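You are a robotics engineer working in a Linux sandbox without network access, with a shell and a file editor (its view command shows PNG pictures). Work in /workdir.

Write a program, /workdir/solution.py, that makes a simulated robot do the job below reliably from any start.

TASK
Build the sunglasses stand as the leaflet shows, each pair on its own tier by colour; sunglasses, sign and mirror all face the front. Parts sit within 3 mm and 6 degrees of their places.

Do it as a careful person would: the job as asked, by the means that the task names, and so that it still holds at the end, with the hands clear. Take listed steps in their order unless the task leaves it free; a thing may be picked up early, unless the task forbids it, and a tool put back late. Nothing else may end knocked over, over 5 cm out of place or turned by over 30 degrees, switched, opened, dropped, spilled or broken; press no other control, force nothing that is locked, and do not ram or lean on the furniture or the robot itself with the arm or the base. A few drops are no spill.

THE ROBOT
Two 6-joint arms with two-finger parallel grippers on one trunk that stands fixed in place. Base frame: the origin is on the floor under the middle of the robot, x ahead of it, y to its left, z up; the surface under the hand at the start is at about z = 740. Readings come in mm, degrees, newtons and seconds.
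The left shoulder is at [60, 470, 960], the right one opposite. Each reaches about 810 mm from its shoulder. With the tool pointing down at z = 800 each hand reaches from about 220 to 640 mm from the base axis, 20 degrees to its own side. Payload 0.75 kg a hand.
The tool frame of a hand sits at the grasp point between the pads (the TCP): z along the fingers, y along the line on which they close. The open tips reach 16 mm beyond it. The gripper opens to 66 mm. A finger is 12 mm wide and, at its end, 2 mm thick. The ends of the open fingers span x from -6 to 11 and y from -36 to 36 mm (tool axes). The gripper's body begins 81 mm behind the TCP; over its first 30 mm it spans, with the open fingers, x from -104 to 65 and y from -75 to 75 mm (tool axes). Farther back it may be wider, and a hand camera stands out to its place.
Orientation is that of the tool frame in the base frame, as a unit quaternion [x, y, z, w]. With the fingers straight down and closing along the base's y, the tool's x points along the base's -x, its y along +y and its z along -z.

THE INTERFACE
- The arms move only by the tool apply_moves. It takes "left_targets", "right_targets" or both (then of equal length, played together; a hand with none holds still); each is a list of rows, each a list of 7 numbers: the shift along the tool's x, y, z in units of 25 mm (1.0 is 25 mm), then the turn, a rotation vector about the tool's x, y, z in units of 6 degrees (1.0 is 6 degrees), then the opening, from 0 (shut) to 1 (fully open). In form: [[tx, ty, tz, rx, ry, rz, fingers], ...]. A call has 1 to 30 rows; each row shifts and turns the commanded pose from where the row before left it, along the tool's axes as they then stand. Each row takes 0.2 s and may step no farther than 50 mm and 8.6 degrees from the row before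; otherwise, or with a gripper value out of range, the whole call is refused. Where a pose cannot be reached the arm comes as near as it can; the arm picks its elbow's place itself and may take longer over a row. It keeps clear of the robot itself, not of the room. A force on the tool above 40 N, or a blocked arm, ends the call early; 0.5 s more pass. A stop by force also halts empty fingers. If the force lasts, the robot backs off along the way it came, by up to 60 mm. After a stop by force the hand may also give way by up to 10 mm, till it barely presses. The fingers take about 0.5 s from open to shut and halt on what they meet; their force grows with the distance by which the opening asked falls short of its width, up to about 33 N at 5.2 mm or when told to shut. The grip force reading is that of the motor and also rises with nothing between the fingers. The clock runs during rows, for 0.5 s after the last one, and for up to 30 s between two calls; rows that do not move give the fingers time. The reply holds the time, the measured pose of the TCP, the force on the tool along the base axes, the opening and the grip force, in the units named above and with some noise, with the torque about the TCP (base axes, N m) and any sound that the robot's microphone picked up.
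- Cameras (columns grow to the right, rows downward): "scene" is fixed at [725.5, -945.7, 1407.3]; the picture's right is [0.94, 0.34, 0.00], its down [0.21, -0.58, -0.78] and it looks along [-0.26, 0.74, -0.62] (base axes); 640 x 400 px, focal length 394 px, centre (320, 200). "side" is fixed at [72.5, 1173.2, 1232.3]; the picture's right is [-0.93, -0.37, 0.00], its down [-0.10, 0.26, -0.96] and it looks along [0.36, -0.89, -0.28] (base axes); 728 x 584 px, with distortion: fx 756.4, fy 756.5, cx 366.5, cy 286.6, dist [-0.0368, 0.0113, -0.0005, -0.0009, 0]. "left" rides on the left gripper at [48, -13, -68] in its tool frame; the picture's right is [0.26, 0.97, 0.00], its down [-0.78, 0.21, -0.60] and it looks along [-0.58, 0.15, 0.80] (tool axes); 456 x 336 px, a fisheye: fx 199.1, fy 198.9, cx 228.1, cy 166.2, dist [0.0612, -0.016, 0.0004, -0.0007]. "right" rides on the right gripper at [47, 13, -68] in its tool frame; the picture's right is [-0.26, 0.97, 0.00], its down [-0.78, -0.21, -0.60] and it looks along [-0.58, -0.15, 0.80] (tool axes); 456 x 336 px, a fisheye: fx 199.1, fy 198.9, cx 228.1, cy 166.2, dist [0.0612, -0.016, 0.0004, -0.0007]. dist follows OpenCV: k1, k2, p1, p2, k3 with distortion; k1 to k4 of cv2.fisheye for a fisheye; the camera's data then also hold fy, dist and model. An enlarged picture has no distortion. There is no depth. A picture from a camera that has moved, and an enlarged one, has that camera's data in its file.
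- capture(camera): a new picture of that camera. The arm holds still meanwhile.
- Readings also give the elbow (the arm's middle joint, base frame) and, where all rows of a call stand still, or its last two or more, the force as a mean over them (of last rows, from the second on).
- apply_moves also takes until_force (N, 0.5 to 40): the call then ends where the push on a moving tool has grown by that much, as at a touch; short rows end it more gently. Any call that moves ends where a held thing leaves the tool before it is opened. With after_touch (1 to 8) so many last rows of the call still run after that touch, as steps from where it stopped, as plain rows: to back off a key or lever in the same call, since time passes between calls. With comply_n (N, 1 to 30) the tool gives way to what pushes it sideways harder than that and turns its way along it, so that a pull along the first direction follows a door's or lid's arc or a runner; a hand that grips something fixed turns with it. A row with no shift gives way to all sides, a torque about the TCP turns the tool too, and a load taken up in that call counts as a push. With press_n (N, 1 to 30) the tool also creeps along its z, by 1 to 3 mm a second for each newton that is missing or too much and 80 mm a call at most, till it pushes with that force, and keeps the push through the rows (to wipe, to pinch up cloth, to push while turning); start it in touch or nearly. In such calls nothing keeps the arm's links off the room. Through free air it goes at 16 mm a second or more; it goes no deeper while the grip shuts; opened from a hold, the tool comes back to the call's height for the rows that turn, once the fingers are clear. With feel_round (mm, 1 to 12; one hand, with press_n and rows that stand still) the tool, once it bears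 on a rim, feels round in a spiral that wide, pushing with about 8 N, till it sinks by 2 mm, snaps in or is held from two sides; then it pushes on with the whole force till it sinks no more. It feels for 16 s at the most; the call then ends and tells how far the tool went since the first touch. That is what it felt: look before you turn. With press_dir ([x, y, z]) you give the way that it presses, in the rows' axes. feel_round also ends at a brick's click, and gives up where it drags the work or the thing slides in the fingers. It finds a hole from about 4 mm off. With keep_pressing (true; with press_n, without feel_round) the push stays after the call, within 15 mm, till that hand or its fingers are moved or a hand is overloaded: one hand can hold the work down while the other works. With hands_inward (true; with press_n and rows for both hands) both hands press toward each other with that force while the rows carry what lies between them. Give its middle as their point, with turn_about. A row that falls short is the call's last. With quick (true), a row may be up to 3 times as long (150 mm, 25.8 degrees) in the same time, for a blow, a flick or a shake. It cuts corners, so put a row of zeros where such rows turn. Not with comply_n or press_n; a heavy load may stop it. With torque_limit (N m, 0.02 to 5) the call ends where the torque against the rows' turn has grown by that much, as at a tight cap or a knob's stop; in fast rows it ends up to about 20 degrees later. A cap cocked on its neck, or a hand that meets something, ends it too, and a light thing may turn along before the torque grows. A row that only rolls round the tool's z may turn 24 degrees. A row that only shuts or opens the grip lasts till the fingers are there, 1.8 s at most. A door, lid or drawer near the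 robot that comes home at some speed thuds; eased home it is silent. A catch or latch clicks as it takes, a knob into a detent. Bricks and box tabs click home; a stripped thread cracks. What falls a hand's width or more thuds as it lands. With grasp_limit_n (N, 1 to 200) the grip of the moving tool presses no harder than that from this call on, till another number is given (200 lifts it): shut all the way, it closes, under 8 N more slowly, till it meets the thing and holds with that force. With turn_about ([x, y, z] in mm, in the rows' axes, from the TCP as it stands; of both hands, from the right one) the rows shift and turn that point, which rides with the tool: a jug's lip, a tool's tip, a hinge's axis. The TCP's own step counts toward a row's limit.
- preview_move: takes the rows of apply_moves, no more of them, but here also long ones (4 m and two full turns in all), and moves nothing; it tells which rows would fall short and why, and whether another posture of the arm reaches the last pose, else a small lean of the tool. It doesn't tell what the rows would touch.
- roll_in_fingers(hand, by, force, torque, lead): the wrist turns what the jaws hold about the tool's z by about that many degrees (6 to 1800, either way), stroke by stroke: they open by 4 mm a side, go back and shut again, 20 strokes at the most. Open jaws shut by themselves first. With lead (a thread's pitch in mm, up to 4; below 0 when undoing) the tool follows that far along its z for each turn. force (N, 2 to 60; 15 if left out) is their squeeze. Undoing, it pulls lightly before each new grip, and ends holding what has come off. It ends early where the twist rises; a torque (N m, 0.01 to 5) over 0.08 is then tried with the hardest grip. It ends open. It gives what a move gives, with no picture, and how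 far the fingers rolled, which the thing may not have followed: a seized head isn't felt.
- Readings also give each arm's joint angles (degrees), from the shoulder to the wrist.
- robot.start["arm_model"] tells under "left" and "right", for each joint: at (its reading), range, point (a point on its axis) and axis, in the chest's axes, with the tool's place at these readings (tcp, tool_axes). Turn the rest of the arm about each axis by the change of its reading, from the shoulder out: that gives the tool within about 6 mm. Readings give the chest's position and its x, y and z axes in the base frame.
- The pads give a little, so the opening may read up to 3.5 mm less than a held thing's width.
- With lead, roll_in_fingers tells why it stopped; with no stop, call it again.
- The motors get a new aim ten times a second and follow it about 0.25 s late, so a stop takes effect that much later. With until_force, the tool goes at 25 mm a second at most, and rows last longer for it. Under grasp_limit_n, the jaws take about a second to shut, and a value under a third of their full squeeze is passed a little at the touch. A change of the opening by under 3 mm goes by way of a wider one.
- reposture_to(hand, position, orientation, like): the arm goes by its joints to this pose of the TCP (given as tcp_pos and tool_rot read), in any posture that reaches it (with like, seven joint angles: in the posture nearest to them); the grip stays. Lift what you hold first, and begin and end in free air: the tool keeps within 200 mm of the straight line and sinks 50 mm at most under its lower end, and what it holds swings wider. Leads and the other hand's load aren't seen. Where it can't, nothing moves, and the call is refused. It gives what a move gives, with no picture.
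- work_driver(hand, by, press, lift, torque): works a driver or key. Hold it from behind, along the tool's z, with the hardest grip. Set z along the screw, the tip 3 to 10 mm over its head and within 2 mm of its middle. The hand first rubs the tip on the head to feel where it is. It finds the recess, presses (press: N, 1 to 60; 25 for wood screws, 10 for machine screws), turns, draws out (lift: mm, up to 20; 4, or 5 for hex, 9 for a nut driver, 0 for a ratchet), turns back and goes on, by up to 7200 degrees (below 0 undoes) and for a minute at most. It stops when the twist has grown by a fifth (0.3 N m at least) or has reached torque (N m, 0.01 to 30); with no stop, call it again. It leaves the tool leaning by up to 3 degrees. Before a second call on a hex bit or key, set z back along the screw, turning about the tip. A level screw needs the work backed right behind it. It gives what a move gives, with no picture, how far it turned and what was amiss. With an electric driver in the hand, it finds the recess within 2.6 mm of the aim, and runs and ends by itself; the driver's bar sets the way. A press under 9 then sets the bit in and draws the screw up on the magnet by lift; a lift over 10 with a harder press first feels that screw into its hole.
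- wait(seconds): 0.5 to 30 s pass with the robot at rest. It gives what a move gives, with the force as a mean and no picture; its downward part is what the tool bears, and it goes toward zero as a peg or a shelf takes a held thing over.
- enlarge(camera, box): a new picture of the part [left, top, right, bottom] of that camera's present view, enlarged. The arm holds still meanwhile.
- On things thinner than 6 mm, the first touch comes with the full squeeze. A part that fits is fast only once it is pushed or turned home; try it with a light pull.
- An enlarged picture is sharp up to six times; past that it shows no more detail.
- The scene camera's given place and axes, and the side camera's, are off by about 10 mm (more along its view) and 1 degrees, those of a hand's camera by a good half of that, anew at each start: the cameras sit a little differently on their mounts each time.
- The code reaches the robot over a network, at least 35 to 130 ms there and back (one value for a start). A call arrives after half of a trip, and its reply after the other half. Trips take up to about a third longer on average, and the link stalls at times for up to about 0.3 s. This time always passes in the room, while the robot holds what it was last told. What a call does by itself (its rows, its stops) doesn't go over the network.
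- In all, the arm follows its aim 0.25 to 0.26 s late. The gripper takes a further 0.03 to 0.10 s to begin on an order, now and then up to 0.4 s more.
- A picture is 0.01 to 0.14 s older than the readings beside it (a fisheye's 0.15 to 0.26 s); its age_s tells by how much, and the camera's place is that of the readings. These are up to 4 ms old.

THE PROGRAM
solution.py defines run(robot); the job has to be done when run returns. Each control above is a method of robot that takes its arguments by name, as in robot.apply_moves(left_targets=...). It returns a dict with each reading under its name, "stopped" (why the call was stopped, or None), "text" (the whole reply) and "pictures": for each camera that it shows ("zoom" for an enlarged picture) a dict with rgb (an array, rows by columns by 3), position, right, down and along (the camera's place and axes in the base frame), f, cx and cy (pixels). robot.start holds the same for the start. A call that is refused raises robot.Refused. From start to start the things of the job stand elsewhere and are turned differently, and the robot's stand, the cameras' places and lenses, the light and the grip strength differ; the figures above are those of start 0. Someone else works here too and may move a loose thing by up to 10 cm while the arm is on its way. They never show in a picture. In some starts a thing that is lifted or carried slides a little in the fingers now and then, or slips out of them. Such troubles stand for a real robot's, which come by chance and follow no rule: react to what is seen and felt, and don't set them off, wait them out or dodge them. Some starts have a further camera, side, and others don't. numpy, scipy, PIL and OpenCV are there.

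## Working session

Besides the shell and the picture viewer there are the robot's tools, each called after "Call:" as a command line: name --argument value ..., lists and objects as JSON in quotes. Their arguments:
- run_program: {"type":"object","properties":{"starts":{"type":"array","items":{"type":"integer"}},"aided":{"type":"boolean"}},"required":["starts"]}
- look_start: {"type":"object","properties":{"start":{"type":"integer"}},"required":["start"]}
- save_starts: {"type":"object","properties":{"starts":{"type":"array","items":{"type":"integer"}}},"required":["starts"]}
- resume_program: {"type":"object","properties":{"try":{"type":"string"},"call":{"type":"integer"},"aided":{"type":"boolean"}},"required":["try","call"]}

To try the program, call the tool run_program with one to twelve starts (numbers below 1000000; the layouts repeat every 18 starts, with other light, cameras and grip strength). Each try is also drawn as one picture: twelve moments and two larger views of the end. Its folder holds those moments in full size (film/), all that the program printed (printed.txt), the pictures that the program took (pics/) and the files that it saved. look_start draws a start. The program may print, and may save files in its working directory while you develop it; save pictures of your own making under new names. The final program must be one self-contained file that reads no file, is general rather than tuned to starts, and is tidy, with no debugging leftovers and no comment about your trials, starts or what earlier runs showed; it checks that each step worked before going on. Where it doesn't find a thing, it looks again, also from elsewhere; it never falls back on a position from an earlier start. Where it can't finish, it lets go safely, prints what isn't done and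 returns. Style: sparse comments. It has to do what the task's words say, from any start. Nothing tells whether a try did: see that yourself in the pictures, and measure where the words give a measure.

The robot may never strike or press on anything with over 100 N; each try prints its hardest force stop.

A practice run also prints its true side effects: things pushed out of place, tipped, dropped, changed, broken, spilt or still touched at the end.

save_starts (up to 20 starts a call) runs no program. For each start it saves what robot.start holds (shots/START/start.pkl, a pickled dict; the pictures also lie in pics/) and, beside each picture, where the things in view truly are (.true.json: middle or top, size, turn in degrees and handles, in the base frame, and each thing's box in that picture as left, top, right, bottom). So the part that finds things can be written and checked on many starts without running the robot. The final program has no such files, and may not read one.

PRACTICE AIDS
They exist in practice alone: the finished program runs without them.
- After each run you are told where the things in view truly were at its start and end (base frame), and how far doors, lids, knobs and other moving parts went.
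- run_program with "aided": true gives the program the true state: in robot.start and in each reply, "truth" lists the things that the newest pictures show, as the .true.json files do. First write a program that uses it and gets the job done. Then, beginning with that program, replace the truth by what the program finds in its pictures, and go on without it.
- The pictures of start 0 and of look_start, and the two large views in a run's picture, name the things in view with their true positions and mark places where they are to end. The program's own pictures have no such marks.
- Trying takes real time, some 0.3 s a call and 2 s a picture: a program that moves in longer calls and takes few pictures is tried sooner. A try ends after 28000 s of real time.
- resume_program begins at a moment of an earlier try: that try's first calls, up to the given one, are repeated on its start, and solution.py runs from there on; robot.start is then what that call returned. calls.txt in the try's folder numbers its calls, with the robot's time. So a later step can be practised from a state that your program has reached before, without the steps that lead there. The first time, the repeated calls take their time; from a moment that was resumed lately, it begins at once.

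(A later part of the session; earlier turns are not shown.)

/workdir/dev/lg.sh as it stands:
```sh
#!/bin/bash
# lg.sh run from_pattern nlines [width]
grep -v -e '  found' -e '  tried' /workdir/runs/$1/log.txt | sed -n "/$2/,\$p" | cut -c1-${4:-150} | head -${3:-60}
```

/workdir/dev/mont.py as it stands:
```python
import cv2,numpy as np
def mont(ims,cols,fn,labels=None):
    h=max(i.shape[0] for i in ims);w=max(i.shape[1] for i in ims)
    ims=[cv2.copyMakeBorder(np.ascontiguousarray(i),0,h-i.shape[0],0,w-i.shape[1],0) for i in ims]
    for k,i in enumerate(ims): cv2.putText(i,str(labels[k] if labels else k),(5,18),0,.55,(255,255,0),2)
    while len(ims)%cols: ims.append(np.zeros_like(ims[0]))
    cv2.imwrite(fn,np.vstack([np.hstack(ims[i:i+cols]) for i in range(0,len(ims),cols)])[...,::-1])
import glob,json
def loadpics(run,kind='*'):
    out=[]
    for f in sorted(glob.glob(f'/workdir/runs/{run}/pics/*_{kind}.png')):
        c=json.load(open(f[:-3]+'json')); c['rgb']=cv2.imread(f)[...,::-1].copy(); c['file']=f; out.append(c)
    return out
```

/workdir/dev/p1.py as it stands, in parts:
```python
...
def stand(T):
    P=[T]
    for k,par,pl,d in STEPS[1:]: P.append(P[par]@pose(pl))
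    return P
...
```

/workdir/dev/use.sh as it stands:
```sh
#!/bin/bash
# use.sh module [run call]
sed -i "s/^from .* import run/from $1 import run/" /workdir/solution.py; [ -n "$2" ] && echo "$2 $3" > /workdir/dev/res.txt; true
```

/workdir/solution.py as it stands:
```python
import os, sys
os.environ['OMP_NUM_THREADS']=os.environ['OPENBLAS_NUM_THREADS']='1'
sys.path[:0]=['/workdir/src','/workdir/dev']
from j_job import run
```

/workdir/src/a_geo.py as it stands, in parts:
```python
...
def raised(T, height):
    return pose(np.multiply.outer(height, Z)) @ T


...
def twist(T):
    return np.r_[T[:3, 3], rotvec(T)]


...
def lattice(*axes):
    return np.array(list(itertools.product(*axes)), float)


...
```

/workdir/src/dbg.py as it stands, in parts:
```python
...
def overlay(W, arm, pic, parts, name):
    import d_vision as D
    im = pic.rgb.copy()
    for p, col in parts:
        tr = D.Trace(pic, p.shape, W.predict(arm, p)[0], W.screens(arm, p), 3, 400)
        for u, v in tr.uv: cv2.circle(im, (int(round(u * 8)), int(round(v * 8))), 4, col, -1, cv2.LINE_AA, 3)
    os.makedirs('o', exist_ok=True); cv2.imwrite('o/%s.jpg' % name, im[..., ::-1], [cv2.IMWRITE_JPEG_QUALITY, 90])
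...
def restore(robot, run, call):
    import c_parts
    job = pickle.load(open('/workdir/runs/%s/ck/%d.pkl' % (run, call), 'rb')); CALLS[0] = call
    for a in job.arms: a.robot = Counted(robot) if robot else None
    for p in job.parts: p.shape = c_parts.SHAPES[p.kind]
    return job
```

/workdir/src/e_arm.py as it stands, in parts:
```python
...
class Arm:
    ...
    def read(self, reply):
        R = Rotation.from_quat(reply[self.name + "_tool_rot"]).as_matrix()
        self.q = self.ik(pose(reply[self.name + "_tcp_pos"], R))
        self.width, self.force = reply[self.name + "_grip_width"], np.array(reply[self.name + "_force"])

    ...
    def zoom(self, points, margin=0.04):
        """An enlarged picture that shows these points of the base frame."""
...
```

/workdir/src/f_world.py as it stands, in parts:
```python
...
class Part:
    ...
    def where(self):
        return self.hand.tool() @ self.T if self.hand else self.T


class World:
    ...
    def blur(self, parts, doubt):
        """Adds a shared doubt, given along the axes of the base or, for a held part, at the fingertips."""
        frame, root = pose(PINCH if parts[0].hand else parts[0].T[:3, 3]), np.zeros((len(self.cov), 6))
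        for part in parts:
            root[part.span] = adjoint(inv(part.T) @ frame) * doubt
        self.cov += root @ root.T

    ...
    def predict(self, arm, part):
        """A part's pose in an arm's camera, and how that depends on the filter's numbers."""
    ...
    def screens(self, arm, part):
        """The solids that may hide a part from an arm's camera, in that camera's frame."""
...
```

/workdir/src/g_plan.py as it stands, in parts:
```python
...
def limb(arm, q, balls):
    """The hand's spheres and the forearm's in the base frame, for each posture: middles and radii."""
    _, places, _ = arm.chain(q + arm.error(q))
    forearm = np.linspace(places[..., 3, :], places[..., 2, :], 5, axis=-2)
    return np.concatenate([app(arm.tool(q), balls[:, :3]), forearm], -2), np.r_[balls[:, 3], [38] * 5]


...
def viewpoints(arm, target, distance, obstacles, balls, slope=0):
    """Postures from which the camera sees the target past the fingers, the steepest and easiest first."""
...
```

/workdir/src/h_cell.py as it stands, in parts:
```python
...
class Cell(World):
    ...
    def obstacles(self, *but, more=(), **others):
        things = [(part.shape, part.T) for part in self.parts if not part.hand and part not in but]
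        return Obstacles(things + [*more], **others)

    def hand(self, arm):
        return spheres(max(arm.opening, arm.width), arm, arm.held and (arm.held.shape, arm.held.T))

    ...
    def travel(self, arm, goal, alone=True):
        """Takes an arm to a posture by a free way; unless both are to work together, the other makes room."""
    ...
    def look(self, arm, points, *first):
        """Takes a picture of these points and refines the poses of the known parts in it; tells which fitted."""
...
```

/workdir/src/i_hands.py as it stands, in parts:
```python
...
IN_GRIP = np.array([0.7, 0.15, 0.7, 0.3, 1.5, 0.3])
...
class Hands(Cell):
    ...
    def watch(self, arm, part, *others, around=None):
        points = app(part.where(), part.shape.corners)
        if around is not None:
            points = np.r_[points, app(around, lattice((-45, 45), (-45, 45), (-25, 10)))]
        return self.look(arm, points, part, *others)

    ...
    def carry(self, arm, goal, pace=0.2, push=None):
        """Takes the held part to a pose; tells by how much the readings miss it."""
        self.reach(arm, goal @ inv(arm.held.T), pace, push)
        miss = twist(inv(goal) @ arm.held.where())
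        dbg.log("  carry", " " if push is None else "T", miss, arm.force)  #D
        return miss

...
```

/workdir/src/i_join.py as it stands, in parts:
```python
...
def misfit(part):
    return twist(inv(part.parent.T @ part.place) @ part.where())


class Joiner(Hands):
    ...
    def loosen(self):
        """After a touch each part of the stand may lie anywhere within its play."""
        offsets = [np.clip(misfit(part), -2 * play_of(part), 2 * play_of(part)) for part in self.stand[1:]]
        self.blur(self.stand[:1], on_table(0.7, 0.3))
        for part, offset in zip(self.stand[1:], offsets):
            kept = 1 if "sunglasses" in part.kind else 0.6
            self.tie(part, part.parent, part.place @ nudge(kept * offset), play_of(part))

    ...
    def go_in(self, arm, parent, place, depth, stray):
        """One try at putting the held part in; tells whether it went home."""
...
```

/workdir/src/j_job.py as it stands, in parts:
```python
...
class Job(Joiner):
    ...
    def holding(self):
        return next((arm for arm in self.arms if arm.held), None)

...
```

View /workdir/runs/021_start72/film.png

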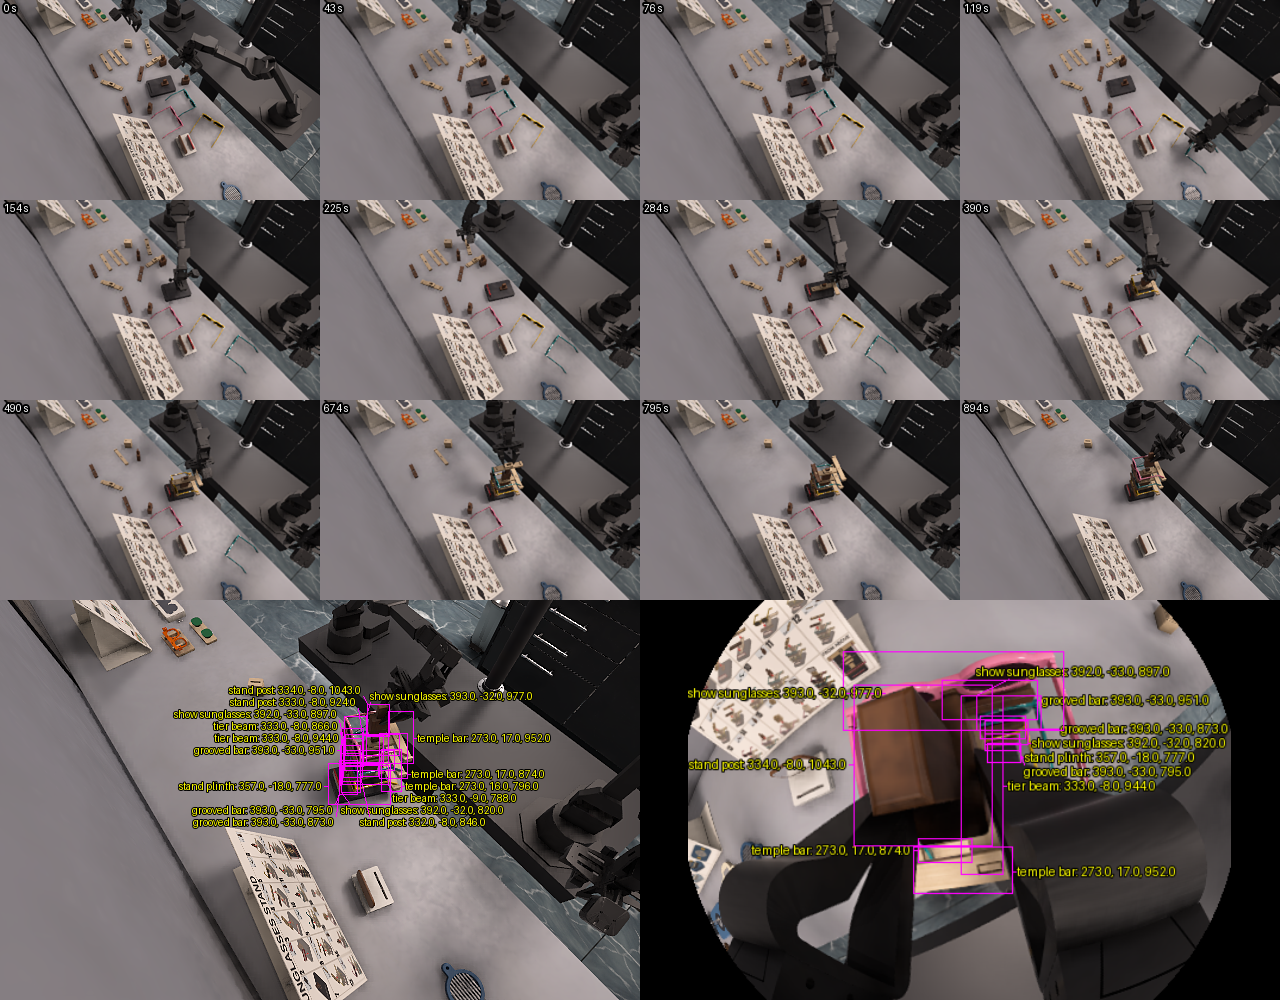

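```bash
cd /workdir && for s in 74 76 81; do echo == $s; grep -E 'GRASP|RESULT|try |TROUBLE|SITE|PARK|PASS|forget|REPLY|HOLDER' runs/021_start$s/log.txt | cut -c1-110 | head -70; done
```

```text
== 74
  71 SITE [360.  10.] -87.51986351176895 361.4227210025507
  71 GRASP post right 20 [350.4 -13.1 740. ] tilt 0.0 skew 0 at [ 0.  0. 40.]
  84 PARK post [ 469.7 -353.4] 11
 100 TROUBLE the plinth cannot be moved
 106 SITE [360.  10.] -87.51863304708324 333.89946519636044
 106 TROUBLE the plinth cannot be moved
 111 SITE [360.  10.] -87.51863304708324 333.89946519636044
 111 TROUBLE the plinth cannot be moved
 116 SITE [360.  10.] -87.51863304708324 333.89946519636044
 116 TROUBLE the plinth cannot be moved
 121 SITE [360.  10.] -87.51863304708324 333.89946519636044
 121 TROUBLE the plinth cannot be moved
 126 SITE [360.  10.] -87.51863304708324 333.89946519636044
 126 TROUBLE the plinth cannot be moved
 131 SITE [360.  10.] -87.51863304708324 333.89946519636044
 131 TROUBLE the plinth cannot be moved
 136 SITE [360.  10.] -87.51863304708324 333.89946519636044
 136 TROUBLE the plinth cannot be moved
== 76
  71 SITE [330.  10.] 7.819912353494351 353.0081460668611
  71 GRASP plinth right 19 [379.1 -12.2 740.1] tilt 0.0 skew 0 at [ 0.  8. 30.]
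  99 SITE [322.2  14.5] 7.2657408038327 299.43491802856124
  99 GRASP sign left 62 [546.7 416.9 758. ] tilt 18.0 skew 0 at [ 0.  0. 19.]
 148   try 0 True
 152   RESULT sign True 0.89 0.84 [ 0.5 -1.6  0.9 -2.5 -0.3 -0.2]
 153 GRASP beam right 53 [ 359.5 -285.8  739.9] tilt 9.0 skew 0 at [0.  0.  7.5]
 192   try 0 True
 194   RESULT beam True 0.52 0.57 [ 0.1  0.2 -0.7 -0.4  1.2  0.4]
 196 GRASP temple bar right 31 [ 480.7 -372.   740.1] tilt -27.0 skew 0 at [0.  0.  7.5]
 223   try 0 False
 234   try 1 True
 237   RESULT temple bar True 0.71 0.62 [-1.5  0.2  0.5 -0.  -0.5  0.3]
 238 GRASP grooved bar right 44 [ 565.8 -140.7  740. ] tilt 18.0 skew 0 at [0. 0. 9.]
 267   try 0 True
 271   RESULT grooved bar True 0.64 0.58 [ 0.3  1.2  0.2 -0.6 -0.2 -0.2]
 272 GRASP yellow sunglasses left 15 [341.5 370.2 740.1] tilt 0.0 skew 0 at [ 0.   0.  29.5]
 303   try 0 True
 307   RESULT yellow sunglasses True 0.47 0.52 [2.3 0.5 0.7 0.6 0.2 0.1]
 309   RESULT yellow sunglasses True 0.49 0.52 [ 2.3  0.6  0.3  0.3 -0.4  0.1]
 323   try 1 True
 327   RESULT yellow sunglasses True 0.47 0.57 [-0.9  1.5  0.8  0.6  0.4 -0.4]
 328 GRASP post right 21 [ 302.8 -367.9  740. ] tilt 9.0 skew 0 at [ 0.  0. 40.]
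 359   try 0 True
 362   RESULT post True 0.48 0.50 [-0.1 -0.3  0.7  0.4 -0.2  0.2]
 363 GRASP beam right 19 [ 389.6 -163.6  740. ] tilt 18.0 skew 0 at [0.  0.  7.5]
 393   try 0 True
 396   RESULT beam True 0.47 0.53 [ 0.1  0.1 -0.3  0.  -1.2 -0.2]
 398 GRASP temple bar right 120 [ 541.9 -366.4  740. ] tilt 27.0 skew 0 at [0.  0.  7.5]
 430   try 0 True
 435   RESULT temple bar True 0.73 0.62 [-0.2 -0.7 -0.7 -1.   0.5  0. ]
 437 GRASP grooved bar right 44 [ 680.8 -453.7  740. ] tilt 18.0 skew 0 at [0. 0. 9.]
 478   try 0 False
 492   try 1 True
 496   RESULT grooved bar True 0.61 0.53 [ 1.3 -0.5  0.4 -0.7  0.2 -1.8]
 497 GRASP teal sunglasses left 45 [265.4 209.2 740. ] tilt 9.0 skew 0 at [ 0.  0. 29.]
 544   try 0 True
 548   RESULT teal sunglasses True 0.50 0.42 [ 2.8  0.6  1.4 -0.5 -0.7  0.8]
 551   RESULT teal sunglasses True 0.49 0.42 [ 3.   0.6  1.4 -0.2 -0.4  0.6]
 567   try 1 True
 572   RESULT teal sunglasses True 0.47 0.47 [ 1.3  1.6 -1.1  0.4  1.7 -0.3]
 573 GRASP post right 62 [502.8 -17.2 739.9] tilt 18.0 skew 0 at [ 0.  0. 40.]
 605   try 0 False
 618   try 1 True
 621   RESULT post True 0.47 0.47 [-0.8 -0.5  0.4 -1.2  0.4  0. ]
 622 GRASP beam right 54 [ 362.1 -218.6  739.8] tilt 18.0 skew 0 at [0.  0.  7.5]
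 648   try 0 True
 652   RESULT beam True 0.46 0.56 [-0.1  0.3 -1.1 -0.   0.8 -0. ]
 653 GRASP temple bar right 128 [ 670.5 -168.6  740. ] tilt 36.0 skew -20 at [-0.   0.   7.5]
 667 TROUBLE there is no room to set the temple bar down
 670 TROUBLE there is no room to set the temple bar down
 672 PARK temple bar [489.1   5.8] 92
 684 GRASP temple bar left 43 [489.6   6.4 740. ] tilt 27.0 skew 0 at [0.  0.  7.5]
 718   try 0 False
 751   try 1 False
 762 TROUBLE the beam does not show
 767 TROUBLE the beam does not show
 771 TROUBLE the beam does not show
 776 TROUBLE the beam does not show
 780 TROUBLE the beam does not show
 784 TROUBLE the beam does not show
== 81
  97 SITE [578.1 126.2] -4.666684993862762 442.78808337970213
  97 GRASP sign left 64 [502.6 436.1 757.7] tilt 36.0 skew 0 at [ 0.  0. 19.]
 142   try 0 True
 144   RESULT sign True 0.89 0.74 [ 0.4 -0.2  0.9 -0.2  0.  -0.2]
 145 GRASP beam left 81 [352.9 -55.1 740. ] tilt 18.0 skew 0 at [ 0.   0.  19.5]
 162   REPLY stopped in row 8 (left hand): the held thing left the tool; the commanded pose is now the measure
 162 TROUBLE the left arm was stopped on its way
 163   forget beam [371.4 -46.7 889.5]
 173 GRASP beam left 98 [363.7 -89.6 739.9] tilt 18.0 skew 0 at [ 0.   0.  19.5]
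 198 TROUBLE the fingers missed the beam
 199 GRASP beam left 98 [363.8 -89.5 739.7] tilt 18.0 skew 0 at [ 0.   0.  19.5]
 229   try 0 False
 245   try 1 True
 248   RESULT beam True 0.52 0.56 [ 0.1 -0.4 -1.5 -0.3 -1.7 -0.2]
 250 GRASP temple bar right 117 [ 434.9 -276.7  740. ] tilt 0.0 skew 0 at [0.  0.  7.5]
 263 PARK temple bar [386.3 -59.6] 61
 278 GRASP temple bar left 119 [385.1 -58.  740. ] tilt 18.0 skew 0 at [0.  0.  7.5]
 313   try 0 False
 322   try 1 False
 334   try 2 False
 343   try 3 False
 354   try 4 False
 360   try 5 False
 372   try 6 False
 380   try 7 False
 382 TROUBLE the temple bar does not go in
 394   try 0 False
 406   try 1 False
 419   try 2 False
 426   try 3 False
 438   try 4 False
 447   try 5 False
 457   try 6 False
 467   try 7 False
 468 TROUBLE the temple bar does not go in
 480   try 0 False
 489   try 1 False
 501   try 2 False
 510   try 3 False
 523   try 4 False
 532   try 5 False
 545   try 6 False
 553   try 7 False
 554 TROUBLE the temple bar does not go in
 570   try 0 True
 573   RESULT temple bar True 0.68 0.71 [-0.   0.1  0.1 -1.1  0.   1.6]
 574 GRASP grooved bar left 113 [431.2  83.9 740. ] tilt -27.0 skew 0 at [0. 0. 9.]
 602   try 0 True
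 605   RESULT grooved bar True 0.58 0.50 [ 0.2 -0.4 -0.1 -0.3  0.2 -0.5]
 606 GRASP yellow sunglasses left 47 [294.3 459.8 740. ] tilt 27.0 skew 0 at [ 0.   0.  29.5]
 643   try 0 True
 647   RESULT yellow sunglasses True 0.53 0.47 [ 2.9 -1.6  0.7 -0.3  0.6  0. ]
 649   RESULT yellow sunglasses True 0.54 0.47 [ 3.  -1.6  0.4 -0.1  0.9 -0. ]
 663   try 1 False
 679   try 2 False
 690   try 3 False
 705   try 4 False
 717   try 5 False
 734   try 6 False
 745   try 7 False
 747 TROUBLE the yellow sunglasses does not go in
 764   try 0 False
 777   try 1 False
 794   try 2 False
 806   try 3 False
 825   try 4 False
 835   try 5 False
 854   try 6 False
 867   try 7 False
 870 TROUBLE the yellow sunglasses does not go in
```

```bash
cd /workdir && dev/lg.sh 021_start81 '278 GRASP' 60 150
```

```text
 278 GRASP temple bar left 119 [385.1 -58.  740. ] tilt 18.0 skew 0 at [0.  0.  7.5]
 289 L47 l tbar[0.73 0.57 0.98 n334 s1.6] beam[0.49 0.43 0.95 n318 s1.3] beam[0.67 0.63 0.98 n132 s2.3] !post[0.00 0.00 0.00 n0 s0.0]
 292 L48 l tbar[0.63 0.52 0.97 n284 s3.2] beam[0.47 0.44 0.98 n269 s2.9] !beam[0.59 0.50 0.95 n22 s0.5]
 293   at grip [ 0.7 -0.2  1. ]
 294   width 23.1 24
 296 L49 l tbar[0.64 0.50 0.96 n245 s1.2] beam[0.52 0.46 0.97 n324 s2.1] !post[0.00 0.00 0.00 n0 s0.0] beam[0.60 0.52 0.99 n365 s1.3]
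 296   held [-3.2 -0.  -0.5 -0.6 -0.4 -0.1]
 301 L50 l tbar[0.67 0.58 0.95 n249 s0.4] beam[0.52 0.36 0.98 n309 s1.2] plinth[0.48 0.42 0.97 n194 s1.3] pink[0.52 0.50 0.70 n52 s0.7] sign[0.55 0.48
 303   carry   [ 0.3  1.3 -0.1 -0.2  0.4  0.2] [-6.6  4.4  0.3]
 305   carry   [ 1.1 -1.1  0.1 -0.2  0.2 -0.1] [-1.2 -0.6  2.1]
 306 L51 l tbar[0.67 0.53 0.94 n249 s0.2] beam[0.56 0.43 0.98 n181 s1.1] plinth[0.41 0.33 0.98 n124 s1.0] !pink[0.00 0.00 0.00 n0 s0.0] !sign[0.00 0.0
 306 CHECKPOINT 181 enter
 308   carry   [ 0.7 -1.2  2.2 -0.2 -0.  -0.3] [ 7.4 -4.2 -2.1]
 309   carry   [ 0.5 -1.2  0.8  0.  -0.1  0. ] [ 0.  -0.5  1.2]
 310   carry   [ 0.1 -1.  -0.7  0.  -0.1  0. ] [1.1 0.  2.1]
 311   carry   [-0.6 -0.6 -1.   0.  -0.  -0.1] [ 1.1 -1.   1.3]
 313   carry T [ 0.8 -1.   3.8 -0.1 -0.3 -0.1] [-0.4  0.2  5.1]
 313   try 0 False
 314   carry   [-0.3  0.8 -1.   0.1  0.3 -0.1] [ 0.8  0.  -3.8]
 316   carry   [ 1.4  0.3  0.8 -0.  -0.2  0.2] [0.5 0.1 1.8]
 317 L52 l tbar[0.65 0.49 0.94 n252 s0.4] beam[0.56 0.41 0.98 n161 s0.7] plinth[0.44 0.37 0.96 n124 s1.1] !pink[0.00 0.00 0.00 n0 s0.0] !sign[0.00 0.0
 317 CHECKPOINT 189 enter
 319   carry   [-1.1  0.4 -0.9 -0.   0.2 -0.3] [-1.1  0.2  2.1]
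 320   carry   [-0.2 -0.2  0.4 -0.   0.2 -0.3] [-6.7  3.8  0.3]
 322   carry T [ 1.3 -0.2  3.5  0.  -0.4 -0.1] [-1.8  1.   5.2]
 322   try 1 False
 324   carry   [ 1.2 -1.2  1.7 -0.  -0.1  0.2] [ 6.3 -2.9 -2.8]
 326 L53 l tbar[0.68 0.60 0.94 n251 s0.4] beam[0.51 0.36 0.98 n342 s1.2] plinth[0.51 0.45 0.98 n182 s0.9] pink[0.47 0.47 0.69 n54 s0.6] sign[0.55 0.47
 328   carry   [ 0.2  1.9 -1.8 -0.1  0.1  0.2] [-6.8  3.9  0.9]
 330   carry   [ 0.2 -0.5  1.3  0.1 -0.   0. ] [ 0.  -0.5  2.3]
 331 L54 l tbar[0.66 0.53 0.94 n249 s0.1] beam[0.58 0.41 0.98 n156 s1.1] plinth[0.43 0.36 0.98 n128 s0.9] !pink[0.00 0.00 0.00 n0 s0.0] !sign[0.00 0.0
 331 CHECKPOINT 198 enter
 332   carry   [-0.6 -0.5  0.2  0.1  0.1 -0.3] [ 2.  -0.7  1.6]
 333   carry   [ 0.2 -0.1 -0.1 -0.  -0.3  0. ] [1.  0.  2.6]
 334   carry T [ 1.5 -0.4  3.8 -0.1 -0.5 -0.1] [-3.3  1.4  6.6]
 334   try 2 False
 335   carry   [-1.4  0.6 -2.1  0.1  0.4 -0.1] [ 1.9 -0.6 -3.9]
 337   carry   [-0.2  0.1 -0.9 -0.1  0.2  0.3] [-2.   1.5  1.8]
 338 L55 l tbar[0.67 0.57 0.94 n249 s0.1] beam[0.63 0.42 0.98 n135 s1.0] plinth[0.46 0.39 0.98 n132 s0.8] !pink[0.00 0.00 0.00 n0 s0.0] !sign[0.00 0.0
 338 CHECKPOINT 204 enter
 339   carry   [ 1.3  0.2  0.5  0.  -0.3 -0.2] [-0.3 -0.7  1.5]
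 340   carry   [ 1.1  0.9  1.1  0.1 -0.1 -0.1] [ 0.6 -0.1  2.7]
 341   carry   [ 0.7  0.5 -0.1 -0.2 -0.1  0.3] [ 0.7 -1.1  2.4]
 343   carry T [ 0.8  0.4  3.9 -0.  -0.3  0.2] [-1.9  1.8  6.6]
 343   try 3 False
 345   carry   [-0.3  0.3  0.1  0.1  0.1  0.1] [ 0.5 -1.  -4.6]
 347 L56 l tbar[0.68 0.60 0.94 n247 s0.2] beam[0.51 0.34 0.98 n343 s0.8] plinth[0.52 0.44 0.91 n169 s1.0] pink[0.45 0.45 0.73 n55 s0.6] sign[0.55 0.48
 349   carry   [ 0.4  2.1 -1.5 -0.2  0.1  0.3] [-6.8  3.8  0.8]
 350   carry   [-0.4 -0.1 -0.3  0.1  0.1  0.1] [-0.6  0.3  1.6]
 351 L57 l tbar[0.67 0.55 0.93 n249 s0.1] beam[0.62 0.42 0.98 n133 s1.3] plinth[0.46 0.39 0.98 n131 s0.9] !pink[0.00 0.00 0.00 n0 s0.0] !sign[0.00 0.0
 351 CHECKPOINT 214 enter
 352   carry   [-0.6 -0.1  1.2  0.1  0.2 -0.1] [ 0.3 -0.3  2.2]
 353   carry   [-0.1 -0.3  1.2  0.  -0.1  0. ] [ 1.7 -1.6  1.5]
 354   carry T [ 0.8 -0.6  4.  -0.1 -0.4 -0.1] [ 0.4 -1.1  6.4]
 354   try 4 False
 355   carry   [-1.1  0.1 -1.1  0.   0.3 -0.3] [ 0.8 -0.4 -4.6]
 356   carry   [ 0.8 -1.3  0.9 -0.3 -0.5  0. ] [ 0.2 -0.1  1.8]
 357 L58 l tbar[0.66 0.55 0.94 n249 s0.1] beam[0.63 0.44 0.98 n154 s0.8] plinth[0.44 0.37 0.98 n126 s1.0] !pink[0.00 0.00 0.00 n0 s0.0] !sign[0.00 0.0
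 357 CHECKPOINT 220 enter
 358   carry   [-1.7  1.5 -1.1  0.   0.2  0.1] [-1.9  1.   2.3]
```

```bash
cd /workdir && dev/lg.sh 021_start81 '606 GRASP' 64 150; cat dev/mo.py
```

```text
 606 GRASP yellow sunglasses left 47 [294.3 459.8 740. ] tilt 27.0 skew 0 at [ 0.   0.  29.5]
 610 L95 l yellow[0.41 0.41 0.79 n500 s1.0]
 613 L96 l yellow[0.40 0.38 0.60 n392 s0.7]
 613   at grip [-0.2 -1.2 -0.9]
 615   width 5.4 6.0
 617 L97 l yellow[0.46 0.35 0.59 n259 s0.9]
 617   held [ 0.2  0.  -1.  -0.7 -0.7 -0.2]
 630 L98 l yellow[0.46 0.31 0.69 n260 s1.3] gbar[0.63 0.59 0.90 n353 s0.6] !sign[0.52 0.30 0.85 n20 s1.5] plinth[0.47 0.43 0.96 n247 s1.0] beam[0.67 0
 632   carry   [ 3.1  2.   1.6 -0.  -0.3  0.2] [-8.1  6.7 -0.5]
 634   carry   [ 1.2 -1.3  1.9 -0.4 -0.2  0.4] [ 1.  -2.   1.8]
 635 L99 l yellow[0.47 0.35 0.69 n240 s0.8] gbar[0.61 0.51 0.94 n79 s0.7] plinth[0.47 0.43 0.90 n230 s0.8] beam[0.67 0.49 0.98 n186 s1.4] sign[0.75 0.
 635 CHECKPOINT 428 enter
 638   carry   [-0.3 -1.8  2.2 -0.3 -0.2 -0. ] [-0.4 -2.1  1.2]
 639   carry   [ 1.5  0.1  1.6 -0.3 -0.2  0.1] [-0.2 -1.   1.9]
 640   carry   [-2.   1.7 -3.4  0.5  0.7  0.1] [-7.1  6.3  0.3]
 642   carry T [ 0.8 -1.   0.7  0.1  0.   0.1] [-1.1  0.3  1.2]
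 643   carry T [ 0.7 -1.4  0.5  0.  -0.1 -0.2] [ 4.  -3.4 -2.8]
 643   home 0.5
 643   try 0 True
 647 L100 l yellow[0.53 0.48 0.85 n500 s0.8] gbar[0.46 0.45 0.64 n144 s0.6] plinth[0.45 0.42 0.94 n209 s0.3] beam[0.67 0.49 0.98 n162 s1.4] sign[0.77 
 647   RESULT yellow sunglasses True 0.53 0.47 [ 2.9 -1.6  0.7 -0.3  0.6  0. ]
 649 L101 l yellow[0.54 0.52 0.88 n500 s0.3] gbar[0.68 0.45 0.88 n138 s0.2] plinth[0.49 0.44 0.94 n219 s0.5] beam[0.65 0.49 0.98 n161 s1.4] sign[0.81 
 649   RESULT yellow sunglasses True 0.54 0.47 [ 3.  -1.6  0.4 -0.1  0.9 -0. ]
 652   at grip [1.  0.1 1.8]
 653   at grip [ 0.4  0.1 -1.2]
 654   width 5.1 6.0
 656   carry   [-0.8  0.5 -1.1  0.2  0.3  0.1] [ 2.5 -2.1 -4.8]
 657   carry   [-0.3 -0.2  0.1 -0.1 -0.1 -0. ] [  9.6 -10.   -1.9]
 658 L102 l yellow[0.45 0.35 0.69 n250 s2.7] gbar[0.56 0.52 0.95 n83 s0.6] plinth[0.49 0.43 0.91 n229 s0.4] beam[0.66 0.48 0.98 n184 s1.5] sign[0.78 0
 658 CHECKPOINT 445 enter
 660   carry   [ 0.  -0.1  0.4 -0.1  0.2 -0. ] [ 0.3 -1.   1.8]
 661   carry   [ 0.  -0.2  0.9 -0.1  0.2 -0. ] [-0.1 -1.   2.3]
 663   carry T [ 0.4 -0.2  4.2 -0.1 -0.4 -0.1] [-0.1 -0.6  4.3]
 663   try 1 False
 664   carry   [-0.3 -0.5 -2.   0.1 -0.1 -0.2] [ 1.5 -0.9 -4. ]
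 667 L103 l yellow[0.42 0.25 0.77 n259 s1.2] gbar[0.62 0.59 0.89 n342 s1.6] sign[0.83 0.51 0.65 n48 s1.1] plinth[0.48 0.42 0.97 n290 s3.1] beam[0.63 0
 670   carry   [ 2.3  0.9  1.3 -0.1 -0.3  0.2] [-7.5  8.2 -0.7]
 671   carry   [ 2.1  0.8  1.7 -0.2 -0.3  0.1] [ 0.4 -1.1  2.8]
 672 L104 l yellow[0.47 0.36 0.69 n237 s0.8] gbar[0.40 0.38 0.64 n93 s2.0] plinth[0.44 0.42 0.95 n237 s0.9] beam[0.65 0.48 0.98 n176 s1.7] sign[0.77 0
 672 CHECKPOINT 454 enter
 674   carry   [ 0.1  2.1 -0.6  0.1  0.   0.2] [-2.4  2.   1.4]
 676   carry   [-0.6  0.1  0.7  0.   0.  -0.1] [-6.2  5.8  1. ]
 679   carry T [ 0.6 -0.8  3.7  0.1 -0.3 -0.6] [-6.1  5.5  4.6]
 679   try 2 False
 683   carry   [-0.4  0.1 -1.   0.2  0.3 -0. ] [ 2.1 -1.9 -4.3]
 684   carry   [ 0.3 -1.5 -0.7 -0.2 -0.1 -0.4] [ 1.  -0.8  0.4]
 685 L105 l yellow[0.46 0.37 0.79 n233 s1.0] gbar[0.56 0.51 0.90 n63 s0.7] plinth[0.44 0.40 0.87 n218 s0.8] beam[0.61 0.47 0.99 n194 s1.3] sign[0.77 0
 685 CHECKPOINT 460 enter
 687   carry   [ 0.1 -0.5  1.4  0.  -0.2  0.1] [ 8.8 -8.7 -2.9]
 688   carry   [-0.5  1.2 -2.5  0.2  0.3 -0.1] [-6.   5.8  0.6]
 690   carry T [ 1.9 -0.5  4.3 -0.1 -0.6 -0.1] [ 1.7 -1.   6.3]
 690   try 3 False
 692   carry   [-1.3  0.7 -0.9  0.1  0.  -0.1] [ 0.6 -0.9 -3.1]
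 695 L106 l yellow[0.41 0.36 0.79 n234 s1.7] gbar[0.61 0.59 0.91 n350 s2.4] sign[0.87 0.52 0.96 n50 s0.8] plinth[0.49 0.41 0.93 n298 s3.1] beam[0.65 0
 698   carry   [ 1.5  1.9  2.8 -0.  -0.3 -0. ] [-4.4  4.1  0.8]
 699   carry   [-0.3  1.9 -0.6  0.3  0.   0.2] [-4.6  3.5  0.3]
 700 L107 l yellow[0.48 0.38 0.79 n228 s0.8] gbar[0.51 0.49 0.53 n93 s2.6] plinth[0.48 0.45 0.96 n202 s1.6] beam[0.64 0.42 0.98 n166 s1.7] sign[0.83 0
 700 CHECKPOINT 469 enter
 702   carry   [-0.4 -0.4 -0.1  0.  -0.   0.1] [ 1.5 -0.6  1.3]
 703   carry   [ 0.2  0.2  0.2 -0.2 -0.  -0.1] [ 1.2 -1.3  2.4]
 705   carry T [ 0.8 -1.1  5.1 -0.1 -0.3 -0.3] [-3.4  2.1  5.7]
 705   try 4 False
 708   carry   [-0.2 -0.8 -0.7 -0.   0.  -0.3] [ 3.7 -2.6 -3.9]
 709   carry   [-0.3  0.7 -2.9  0.   0.2  0.1] [ 3.  -1.5  1.5]
import sys,glob,cv2; sys.path.insert(0,'/workdir/dev')
from mont import mont
# mo.py run cols scale n1 n2 ...
run,cols,sc=sys.argv[1],int(sys.argv[2]),float(sys.argv[3]); ims=[];lab=[]
for a in sys.argv[4:]:
    r=run
    if ':' in a: s,a=a.split(':'); r=run.split('_')[0]+'_start'+s
    for n in (range(int(a.split('-')[0]),int(a.split('-')[1])+1) if '-' in a else [int(a)]):
        im=cv2.imread('/workdir/runs/%s/o/%03d.jpg'%(r,n))
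        if im is not None: ims.append(cv2.resize(im[...,::-1],None,fx=sc,fy=sc,interpolation=cv2.INTER_AREA if sc<1 else cv2.INTER_CUBIC)); lab.append(n)
mont(ims,cols,'/workdir/v/m.jpg',lab)
```

```bash
cd /workdir && python dev/mo.py 021_start81 3 1 50 51 55 100 102 105
```

```text
(no output)
```

View /workdir/v/m.jpg

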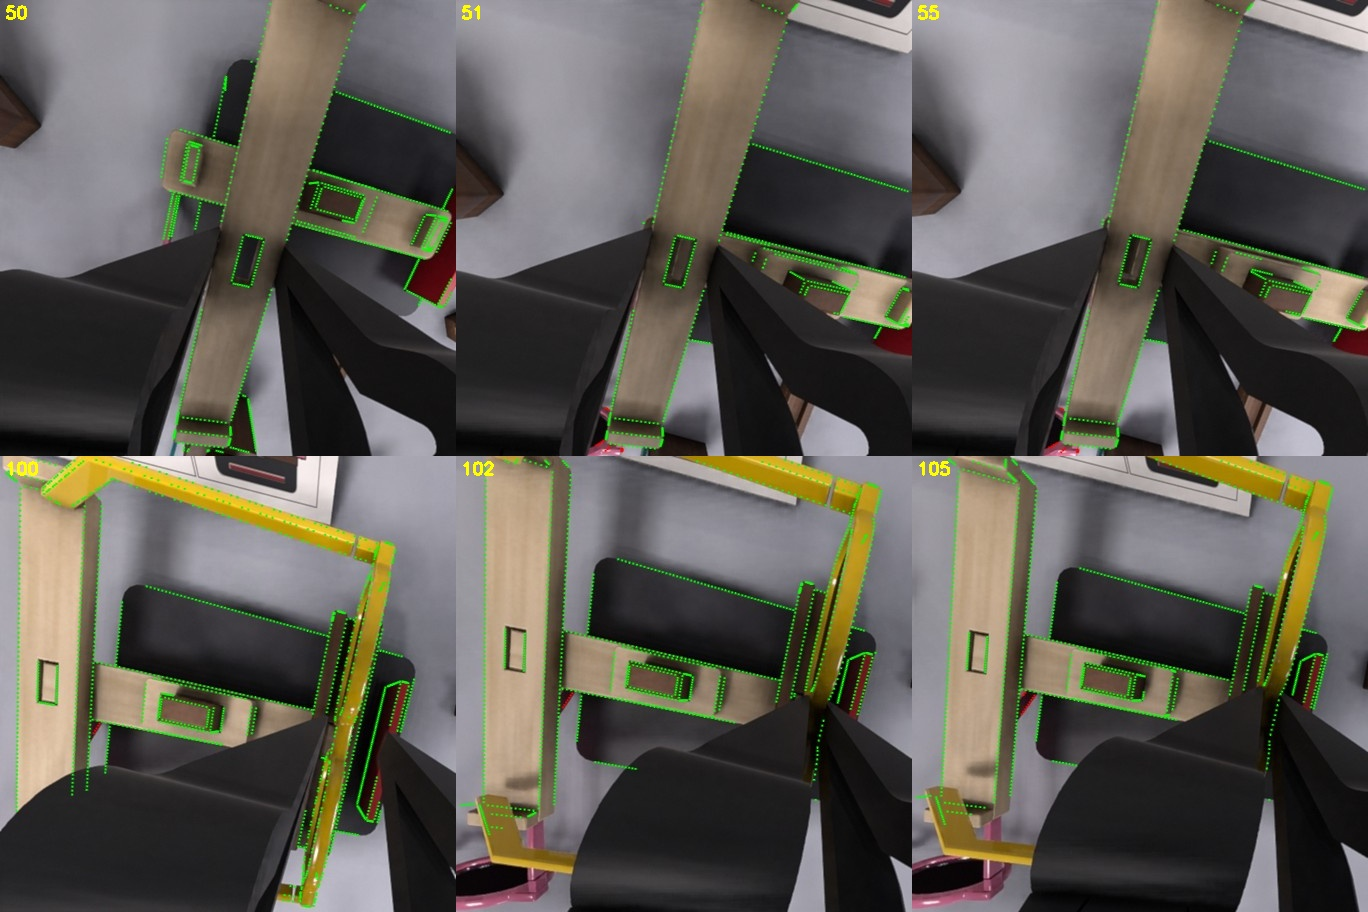

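```bash
cd /workdir && dev/lg.sh 021_start81 '554 TROUBLE' 22 130; cat > dev/x5.py <<'EOF'
from j_job import *
def run(robot):
    r,c=open('/workdir/dev/res.txt').read().split()
    job=dbg.restore(robot,r,int(c)); arm=job.holding(); part=arm.held; parent=part.parent; place=part.place
    depth=9 if 'bar' in part.kind else 5
    print(job.go_in(arm,parent,place,depth,np.zeros(3)), misfit(part))
    T=parent.T@place
    pic=arm.zoom(app(T,lattice((-15,15),(-15,15),(0,15)))); dbg.overlay(job,arm,pic,[(part,(0,255,0)),(parent,(255,0,0))],'001')
    job.blur([part],IN_GRIP); job.loosen(); job.watch(arm,part,parent,around=T); print('own look',misfit(part))
    other=job.other(arm); job.put(part,part.where(),np.array([2,2,2,1,1,1.])); arm.held=None
    ob=job.obstacles(balls=limb(arm,arm.q,job.hand(arm)))
    for i,(c,q) in enumerate(itertools.islice(viewpoints(other,T[:3,3],300,ob,job.hand(other),75),0,7,3)):
        job.travel(other,q,False)
        job.look(other,app(T,lattice((-90,90),(-90,90),(-40,25))),parent,part); print('other look',misfit(part))
        pic=other.zoom(app(T,lattice((-25,25),(-15,15),(0,15)))); dbg.overlay(job,other,pic,[],'%03d'%(10+i))
EOF
dev/use.sh x5 021_start81 181
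```

```text
 554 TROUBLE the temple bar does not go in
 556 CHECKPOINT 373 temple bar
 558 L86 l tbar[0.67 0.56 0.96 n269 s0.6] beam[0.52 0.34 0.98 n329 s1.0] plinth[0.52 0.45 0.98 n185 s1.0] pink[0.46 0.46 0.68 n59 
 560   carry   [ 0.1  0.6 -0.5  0.  -0.2  0.1] [-5.9  3.8  0.3]
 562   carry   [ 1.1 -0.2  0.3 -0.1 -0.3  0.1] [-3.   1.8  1.5]
 563 L87 l tbar[0.67 0.53 0.94 n267 s0.2] beam[0.66 0.36 0.97 n116 s1.8] plinth[0.43 0.38 0.96 n119 s2.9] !pink[0.00 0.00 0.00 n0 
 563 CHECKPOINT 378 enter
 564   carry   [ 1.5 -0.7  1.3 -0.2 -0.3  0.1] [ 0.8 -0.2  2.9]
 565   carry   [ 0.8 -0.4  0.3 -0.2 -0.2 -0. ] [ 1.1 -1.1  1.3]
 566   carry   [-1.2  0.8 -1.2  0.3  0.3  0.1] [-3.4  1.6  1.3]
 567   carry T [-0.8 -0.6  0.2  0.2  0.2  0. ] [-0.8  0.2  1.4]
 568   carry T [ 1.1 -0.2  2.2  0.2 -0.2  0. ] [-1.5  0.8  3.8]
 569   carry T [ 1.5 -0.2  1.2 -0.  -0.3 -0.1] [ 1.6 -1.   7.5]
 570   over [(np.float64(0.81), 51, array([ 0.4, -0.3,  0.8])), (np.float64(0.75), 56, array([1. , 0.5, 8.8]))]
 570   home 0.8
 570   try 0 True
 573 L88 l tbar[0.68 0.55 0.96 n328 s0.7] beam[0.68 0.40 0.97 n107 s1.1] plinth[0.44 0.40 0.98 n103 s1.3]
 573   RESULT temple bar True 0.68 0.71 [-0.   0.1  0.1 -1.1  0.   1.6]
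 574 CHECKPOINT 389 grooved bar
 574 GRASP grooved bar left 113 [431.2  83.9 740. ] tilt -27.0 skew 0 at [0. 0. 9.]
 579 L89 l gbar[0.62 0.54 0.95 n357 s2.5]
 582 L90 l gbar[0.44 0.30 0.92 n457 s0.9]
```

Call:
resume_program --try "021_start81" --call 181

```text
start 81: the program ran to its end; ended at 328 s after 15 calls; force stops 0; side effects: cs rear0 is still touched; picture: runs/022_start81/film.png
truly, at the start (base frame, mm): stand plinth middle [577.0, 121.0, 777.0], turned -5.0 degrees; tier beam middle [353.0, -58.0, 752.0], turned -92.0 degrees; grooved bar middle [432.0, 80.0, 747.0], turned 1.0 degrees; temple bar middle [433.0, -279.0, 748.0], turned 123.0 degrees; show sunglasses middle [298.0, 454.0, 762.0], turned -87.0 degrees; stand post middle [404.0, 168.0, 786.0], turned -15.0 degrees; tier beam middle [366.0, -119.0, 752.0], turned -93.0 degrees; grooved bar middle [535.0, -68.0, 747.0], turned -57.0 degrees; temple bar middle [538.0, -395.0, 748.0], turned -2.0 degrees; show sunglasses middle [289.0, 288.0, 761.0], turned -101.0 degrees; stand post middle [607.0, 331.0, 786.0], turned 134.0 degrees; tier beam middle [362.0, -171.0, 752.0], turned -90.0 degrees; grooved bar middle [619.0, -71.0, 747.0], turned 90.0 degrees; temple bar middle [698.0, -133.0, 748.0], turned -114.0 degrees; show sunglasses middle [444.0, 289.0, 763.0], turned -89.0 degrees; stand post middle [318.0, 22.0, 786.0], turned -161.0 degrees
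truly, at the end (base frame, mm): stand plinth middle [582.0, 119.0, 777.0], turned -4.0 degrees; tier beam middle [584.0, 145.0, 789.0], turned -5.0 degrees; grooved bar middle [432.0, 80.0, 747.0], turned 1.0 degrees; temple bar middle [592.0, 208.0, 804.0], turned -4.0 degrees; show sunglasses middle [298.0, 454.0, 762.0], turned -87.0 degrees; stand post middle [404.0, 168.0, 786.0], turned -15.0 degrees; tier beam middle [366.0, -132.0, 752.0], turned -91.0 degrees; grooved bar middle [535.0, -68.0, 747.0], turned -57.0 degrees; temple bar middle [538.0, -395.0, 748.0], turned -2.0 degrees; show sunglasses middle [289.0, 288.0, 761.0], turned -101.0 degrees; stand post middle [607.0, 331.0, 786.0], turned 134.0 degrees; tier beam middle [362.0, -171.0, 752.0], turned -90.0 degrees; grooved bar middle [619.0, -71.0, 747.0], turned 90.0 degrees; temple bar middle [698.0, -133.0, 748.0], turned -114.0 degrees; show sunglasses middle [444.0, 289.0, 763.0], turned -89.0 degrees; stand post middle [318.0, 22.0, 786.0], turned -161.0 degrees
False [ 1.1 -1.2  7.6 -0.2 -0.3  0.6]
own look [ 2.3 -2.   7.9 -0.2 -0.4  1.2]
other look [ 3.  -1.6  7.4  0.6 -0.5  0.9]
other look [ 3.2 -1.4  7.4  0.9 -0.7  0.7]
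other look [ 3.2 -1.9  7.8  1.  -0.6  0.7]
```

```bash
cd /workdir && grep -l feel_round dev/*.py bak*/*.py 2>/dev/null; grep -l feel_round runs/*/calls.txt | head; cat > dev/x5.py <<'EOF'
from j_job import *
def rel(job,arm,part,parent,place):
    T=parent.T@place
    pic=arm.zoom(np.r_[app(part.where(),part.shape.corners),app(T,lattice((-45,45),(-45,45),(-25,10)))])
    D=np.diag([2,2,2,1.5,1.5,1.5])**2
    a,b=(Fit(pic,p.shape,job.predict(arm,p)[0],D,job.screens(arm,p)) for p in (part,parent))
    c=Fit(pic,job.stand[0].shape,job.predict(arm,job.stand[0])[0],D,job.screens(arm,job.stand[0]))
    print('  pred',misfit(part),'raw',twist(inv(b.T@place)@a.T),'held',twist(inv(job.predict(arm,part)[0])@a.T)[:3],'beam',twist(inv(job.predict(arm,parent)[0]@place)@b.T@place)[:3],'plinth',twist(inv(job.predict(arm,job.stand[0])[0])@c.T)[:3],arm.force)
def run(robot):
    r,c=open('/workdir/dev/res.txt').read().split()
    job=dbg.restore(robot,r,int(c)); arm=job.holding(); part=arm.held; parent=part.parent; place=part.place
    depth=9
    for k in range(2):
        goal=parent.T@place
        rel(job,arm,part,parent,place)
        for h in (14.5,12,11,10):
            job.carry(arm,raised(goal,h)); rel(job,arm,part,parent,place)
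        job.carry(arm,raised(goal,4),.1,0); rel(job,arm,part,parent,place)
        job.carry(arm,raised(goal,27),.3); rel(job,arm,part,parent,place)
        job.carry(arm,raised(goal,19),.3)
EOF
```

```text
(no output)
```

Call:
resume_program --try "021_start81" --call 181

```text
start 81: the program ran to its end; ended at 333 s after 28 calls; force stops 0; side effects: cs rear0 is still touched; cs rear0 does not stay where it was left; picture: runs/023_start81/film.png
truly, at the start (base frame, mm): stand plinth middle [577.0, 121.0, 777.0], turned -5.0 degrees; tier beam middle [353.0, -58.0, 752.0], turned -92.0 degrees; grooved bar middle [432.0, 80.0, 747.0], turned 1.0 degrees; temple bar middle [433.0, -279.0, 748.0], turned 123.0 degrees; show sunglasses middle [298.0, 454.0, 762.0], turned -87.0 degrees; stand post middle [404.0, 168.0, 786.0], turned -15.0 degrees; tier beam middle [366.0, -119.0, 752.0], turned -93.0 degrees; grooved bar middle [535.0, -68.0, 747.0], turned -57.0 degrees; temple bar middle [538.0, -395.0, 748.0], turned -2.0 degrees; show sunglasses middle [289.0, 288.0, 761.0], turned -101.0 degrees; stand post middle [607.0, 331.0, 786.0], turned 134.0 degrees; tier beam middle [362.0, -171.0, 752.0], turned -90.0 degrees; grooved bar middle [619.0, -71.0, 747.0], turned 90.0 degrees; temple bar middle [698.0, -133.0, 748.0], turned -114.0 degrees; show sunglasses middle [444.0, 289.0, 763.0], turned -89.0 degrees; stand post middle [318.0, 22.0, 786.0], turned -161.0 degrees
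truly, at the end (base frame, mm): stand plinth middle [582.0, 119.0, 777.0], turned -4.0 degrees; tier beam middle [583.0, 145.0, 788.0], turned -4.0 degrees; grooved bar middle [432.0, 80.0, 747.0], turned 1.0 degrees; temple bar middle [591.0, 210.0, 815.0], turned -4.0 degrees; show sunglasses middle [298.0, 454.0, 762.0], turned -87.0 degrees; stand post middle [404.0, 168.0, 786.0], turned -15.0 degrees; tier beam middle [366.0, -132.0, 752.0], turned -91.0 degrees; grooved bar middle [535.0, -68.0, 747.0], turned -57.0 degrees; temple bar middle [538.0, -395.0, 748.0], turned -2.0 degrees; show sunglasses middle [289.0, 288.0, 761.0], turned -101.0 degrees; stand post middle [607.0, 331.0, 786.0], turned 134.0 degrees; tier beam middle [362.0, -171.0, 752.0], turned -90.0 degrees; grooved bar middle [619.0, -71.0, 747.0], turned 90.0 degrees; temple bar middle [698.0, -133.0, 748.0], turned -114.0 degrees; show sunglasses middle [444.0, 289.0, 763.0], turned -89.0 degrees; stand post middle [318.0, 22.0, 786.0], turned -161.0 degrees
  pred [ 2.9 -1.3 19.6 -0.2  0.2  0.1] raw [ 2.1 -0.7 20.  -0.6 -0.5  0.5] held [-0.1 -0.  -0. ] beam [ 0.5 -0.6 -0.4] plinth [0.1 0.1 0.2] [-1.2 -0.6  2.1]
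  pred [ 2.7 -1.5 16.1 -0.  -0.3 -0.2] raw [ 2.  -0.9 16.9 -0.7 -1.3  0.3] held [-0.1 -0.1 -0. ] beam [ 0.4 -0.5 -0.8] plinth [ 0.   0.3 -0.3] [ 8.9 -5.  -2.9]
  pred [ 2.7 -1.6 15.  -0.1 -0.4 -0.3] raw [ 1.6 -1.  15.4 -0.6 -1.3  0.1] held [-0.2 -0.1 -0. ] beam [ 0.7 -0.6 -0.5] plinth [0.5 0.  0.4] [ 6.5 -4.  -1.4]
  pred [ 2.9 -1.9 15.  -0.2 -0.6 -0.3] raw [ 2.4 -1.2 15.5 -0.6 -1.2  0. ] held [ 0. -0.  0.] beam [ 0.4 -0.6 -0.4] plinth [ 0.3 -0.1  0.2] [ 7.3 -2.5 -1.3]
  pred [-0.1 -0.1  6.4  0.2  0.3  0. ] raw [-0.5  0.3  8.   0.5  0.2  0.8] held [ 0. -0. -0.] beam [ 0.5 -0.5 -1.5] plinth [ 0.1 -0.1 -0. ] [-3.5  2.   0.8]
  pred [ 0.2 -0.4  2.8  0.2  0.3  0.1] raw [-0.  -0.1  4.3  0.5  0.3  0.6] held [ 0. -0. -0.] beam [ 0.3 -0.4 -1.5] plinth [ 0.2 -0.2 -0.1] [-1.7  1.2  2.4]
  pred [ 2.4 -1.8 27.7 -0.1 -0.1 -0.2] raw [ 1.1 -1.2 27.9  0.1 -1.3  0.2] held [ 0.1 -0.  -0.1] beam [ 0.7 -0.8 -0.3] plinth [ 0.5 -0.4  0.8] [ 4.5 -2.7 -3.6]
  pred [ 2.9 -1.1 19.   0.1 -0.  -0.1] raw [ 1.5 -0.2 19.6 -0.3 -1.1  0.5] held [-0.1 -0.  -0. ] beam [ 0.9 -0.8 -0.6] plinth [ 0.6 -0.   0.1] [ 0.9 -1.2  2.1]
  pred [ 2.7 -1.4 16.4 -0.1 -0.4 -0.3] raw [ 1.5 -0.4 16.8 -0.7 -1.2  0.3] held [-0.3 -0.1 -0.1] beam [ 0.8 -1.  -0.4] plinth [ 0.6 -0.2  0.3] [ 8.4 -4.4 -1.7]
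  pred [ 1.9 -0.1 12.  -0.1 -0.1  0. ] raw [ 1.2  0.5 13.3 -0.6 -1.1  0.5] held [-0.4 -0.1 -0.1] beam [ 0.1 -0.7 -1.4] plinth [-0.2 -0.1 -0.8] [-2.3  1.4  1.6]
  pred [ 1.4  0.3 12.   0.  -0.   0.1] raw [ 0.9  0.9 12.5  0.  -0.3  0.4] held [-0.1 -0.1 -0.1] beam [ 0.3 -0.7 -0.6] plinth [ 0.4 -0.2  0.4] [ 3.5 -1.3 -2.2]
  pred [ 1.5  0.3 12.3  0.  -0.   0.1] raw [ 0.8  0.9 12.6 -0.  -0.5  0.4] held [-0.1 -0.1 -0.1] beam [ 0.4 -0.7 -0.5] plinth [ 0.5 -0.1  0.4] [ 2.4 -2.7 -1.7]
  pred [ 3.8 -0.7  8.1 -0.2 -0.7 -0.1] raw [ 3.1 -1.9  8.6  1.1 -1.2  0.4] held [-0.  -0.1 -0.1] beam [ 0.6  0.9 -0.6] plinth [0.2 0.1 0. ] [-6.4  2.6  5.5]
  pred [ 2.3  0.3 24.3  0.1 -0.2  0.1] raw [ 1.6  0.8 25.2  0.5 -0.6  0.4] held [ 0.1 -0.1 -0.1] beam [ 0.5 -0.7 -1. ] plinth [ 0.3 -0.3  0.4] [ 1.  -0.5 -3.5]
```

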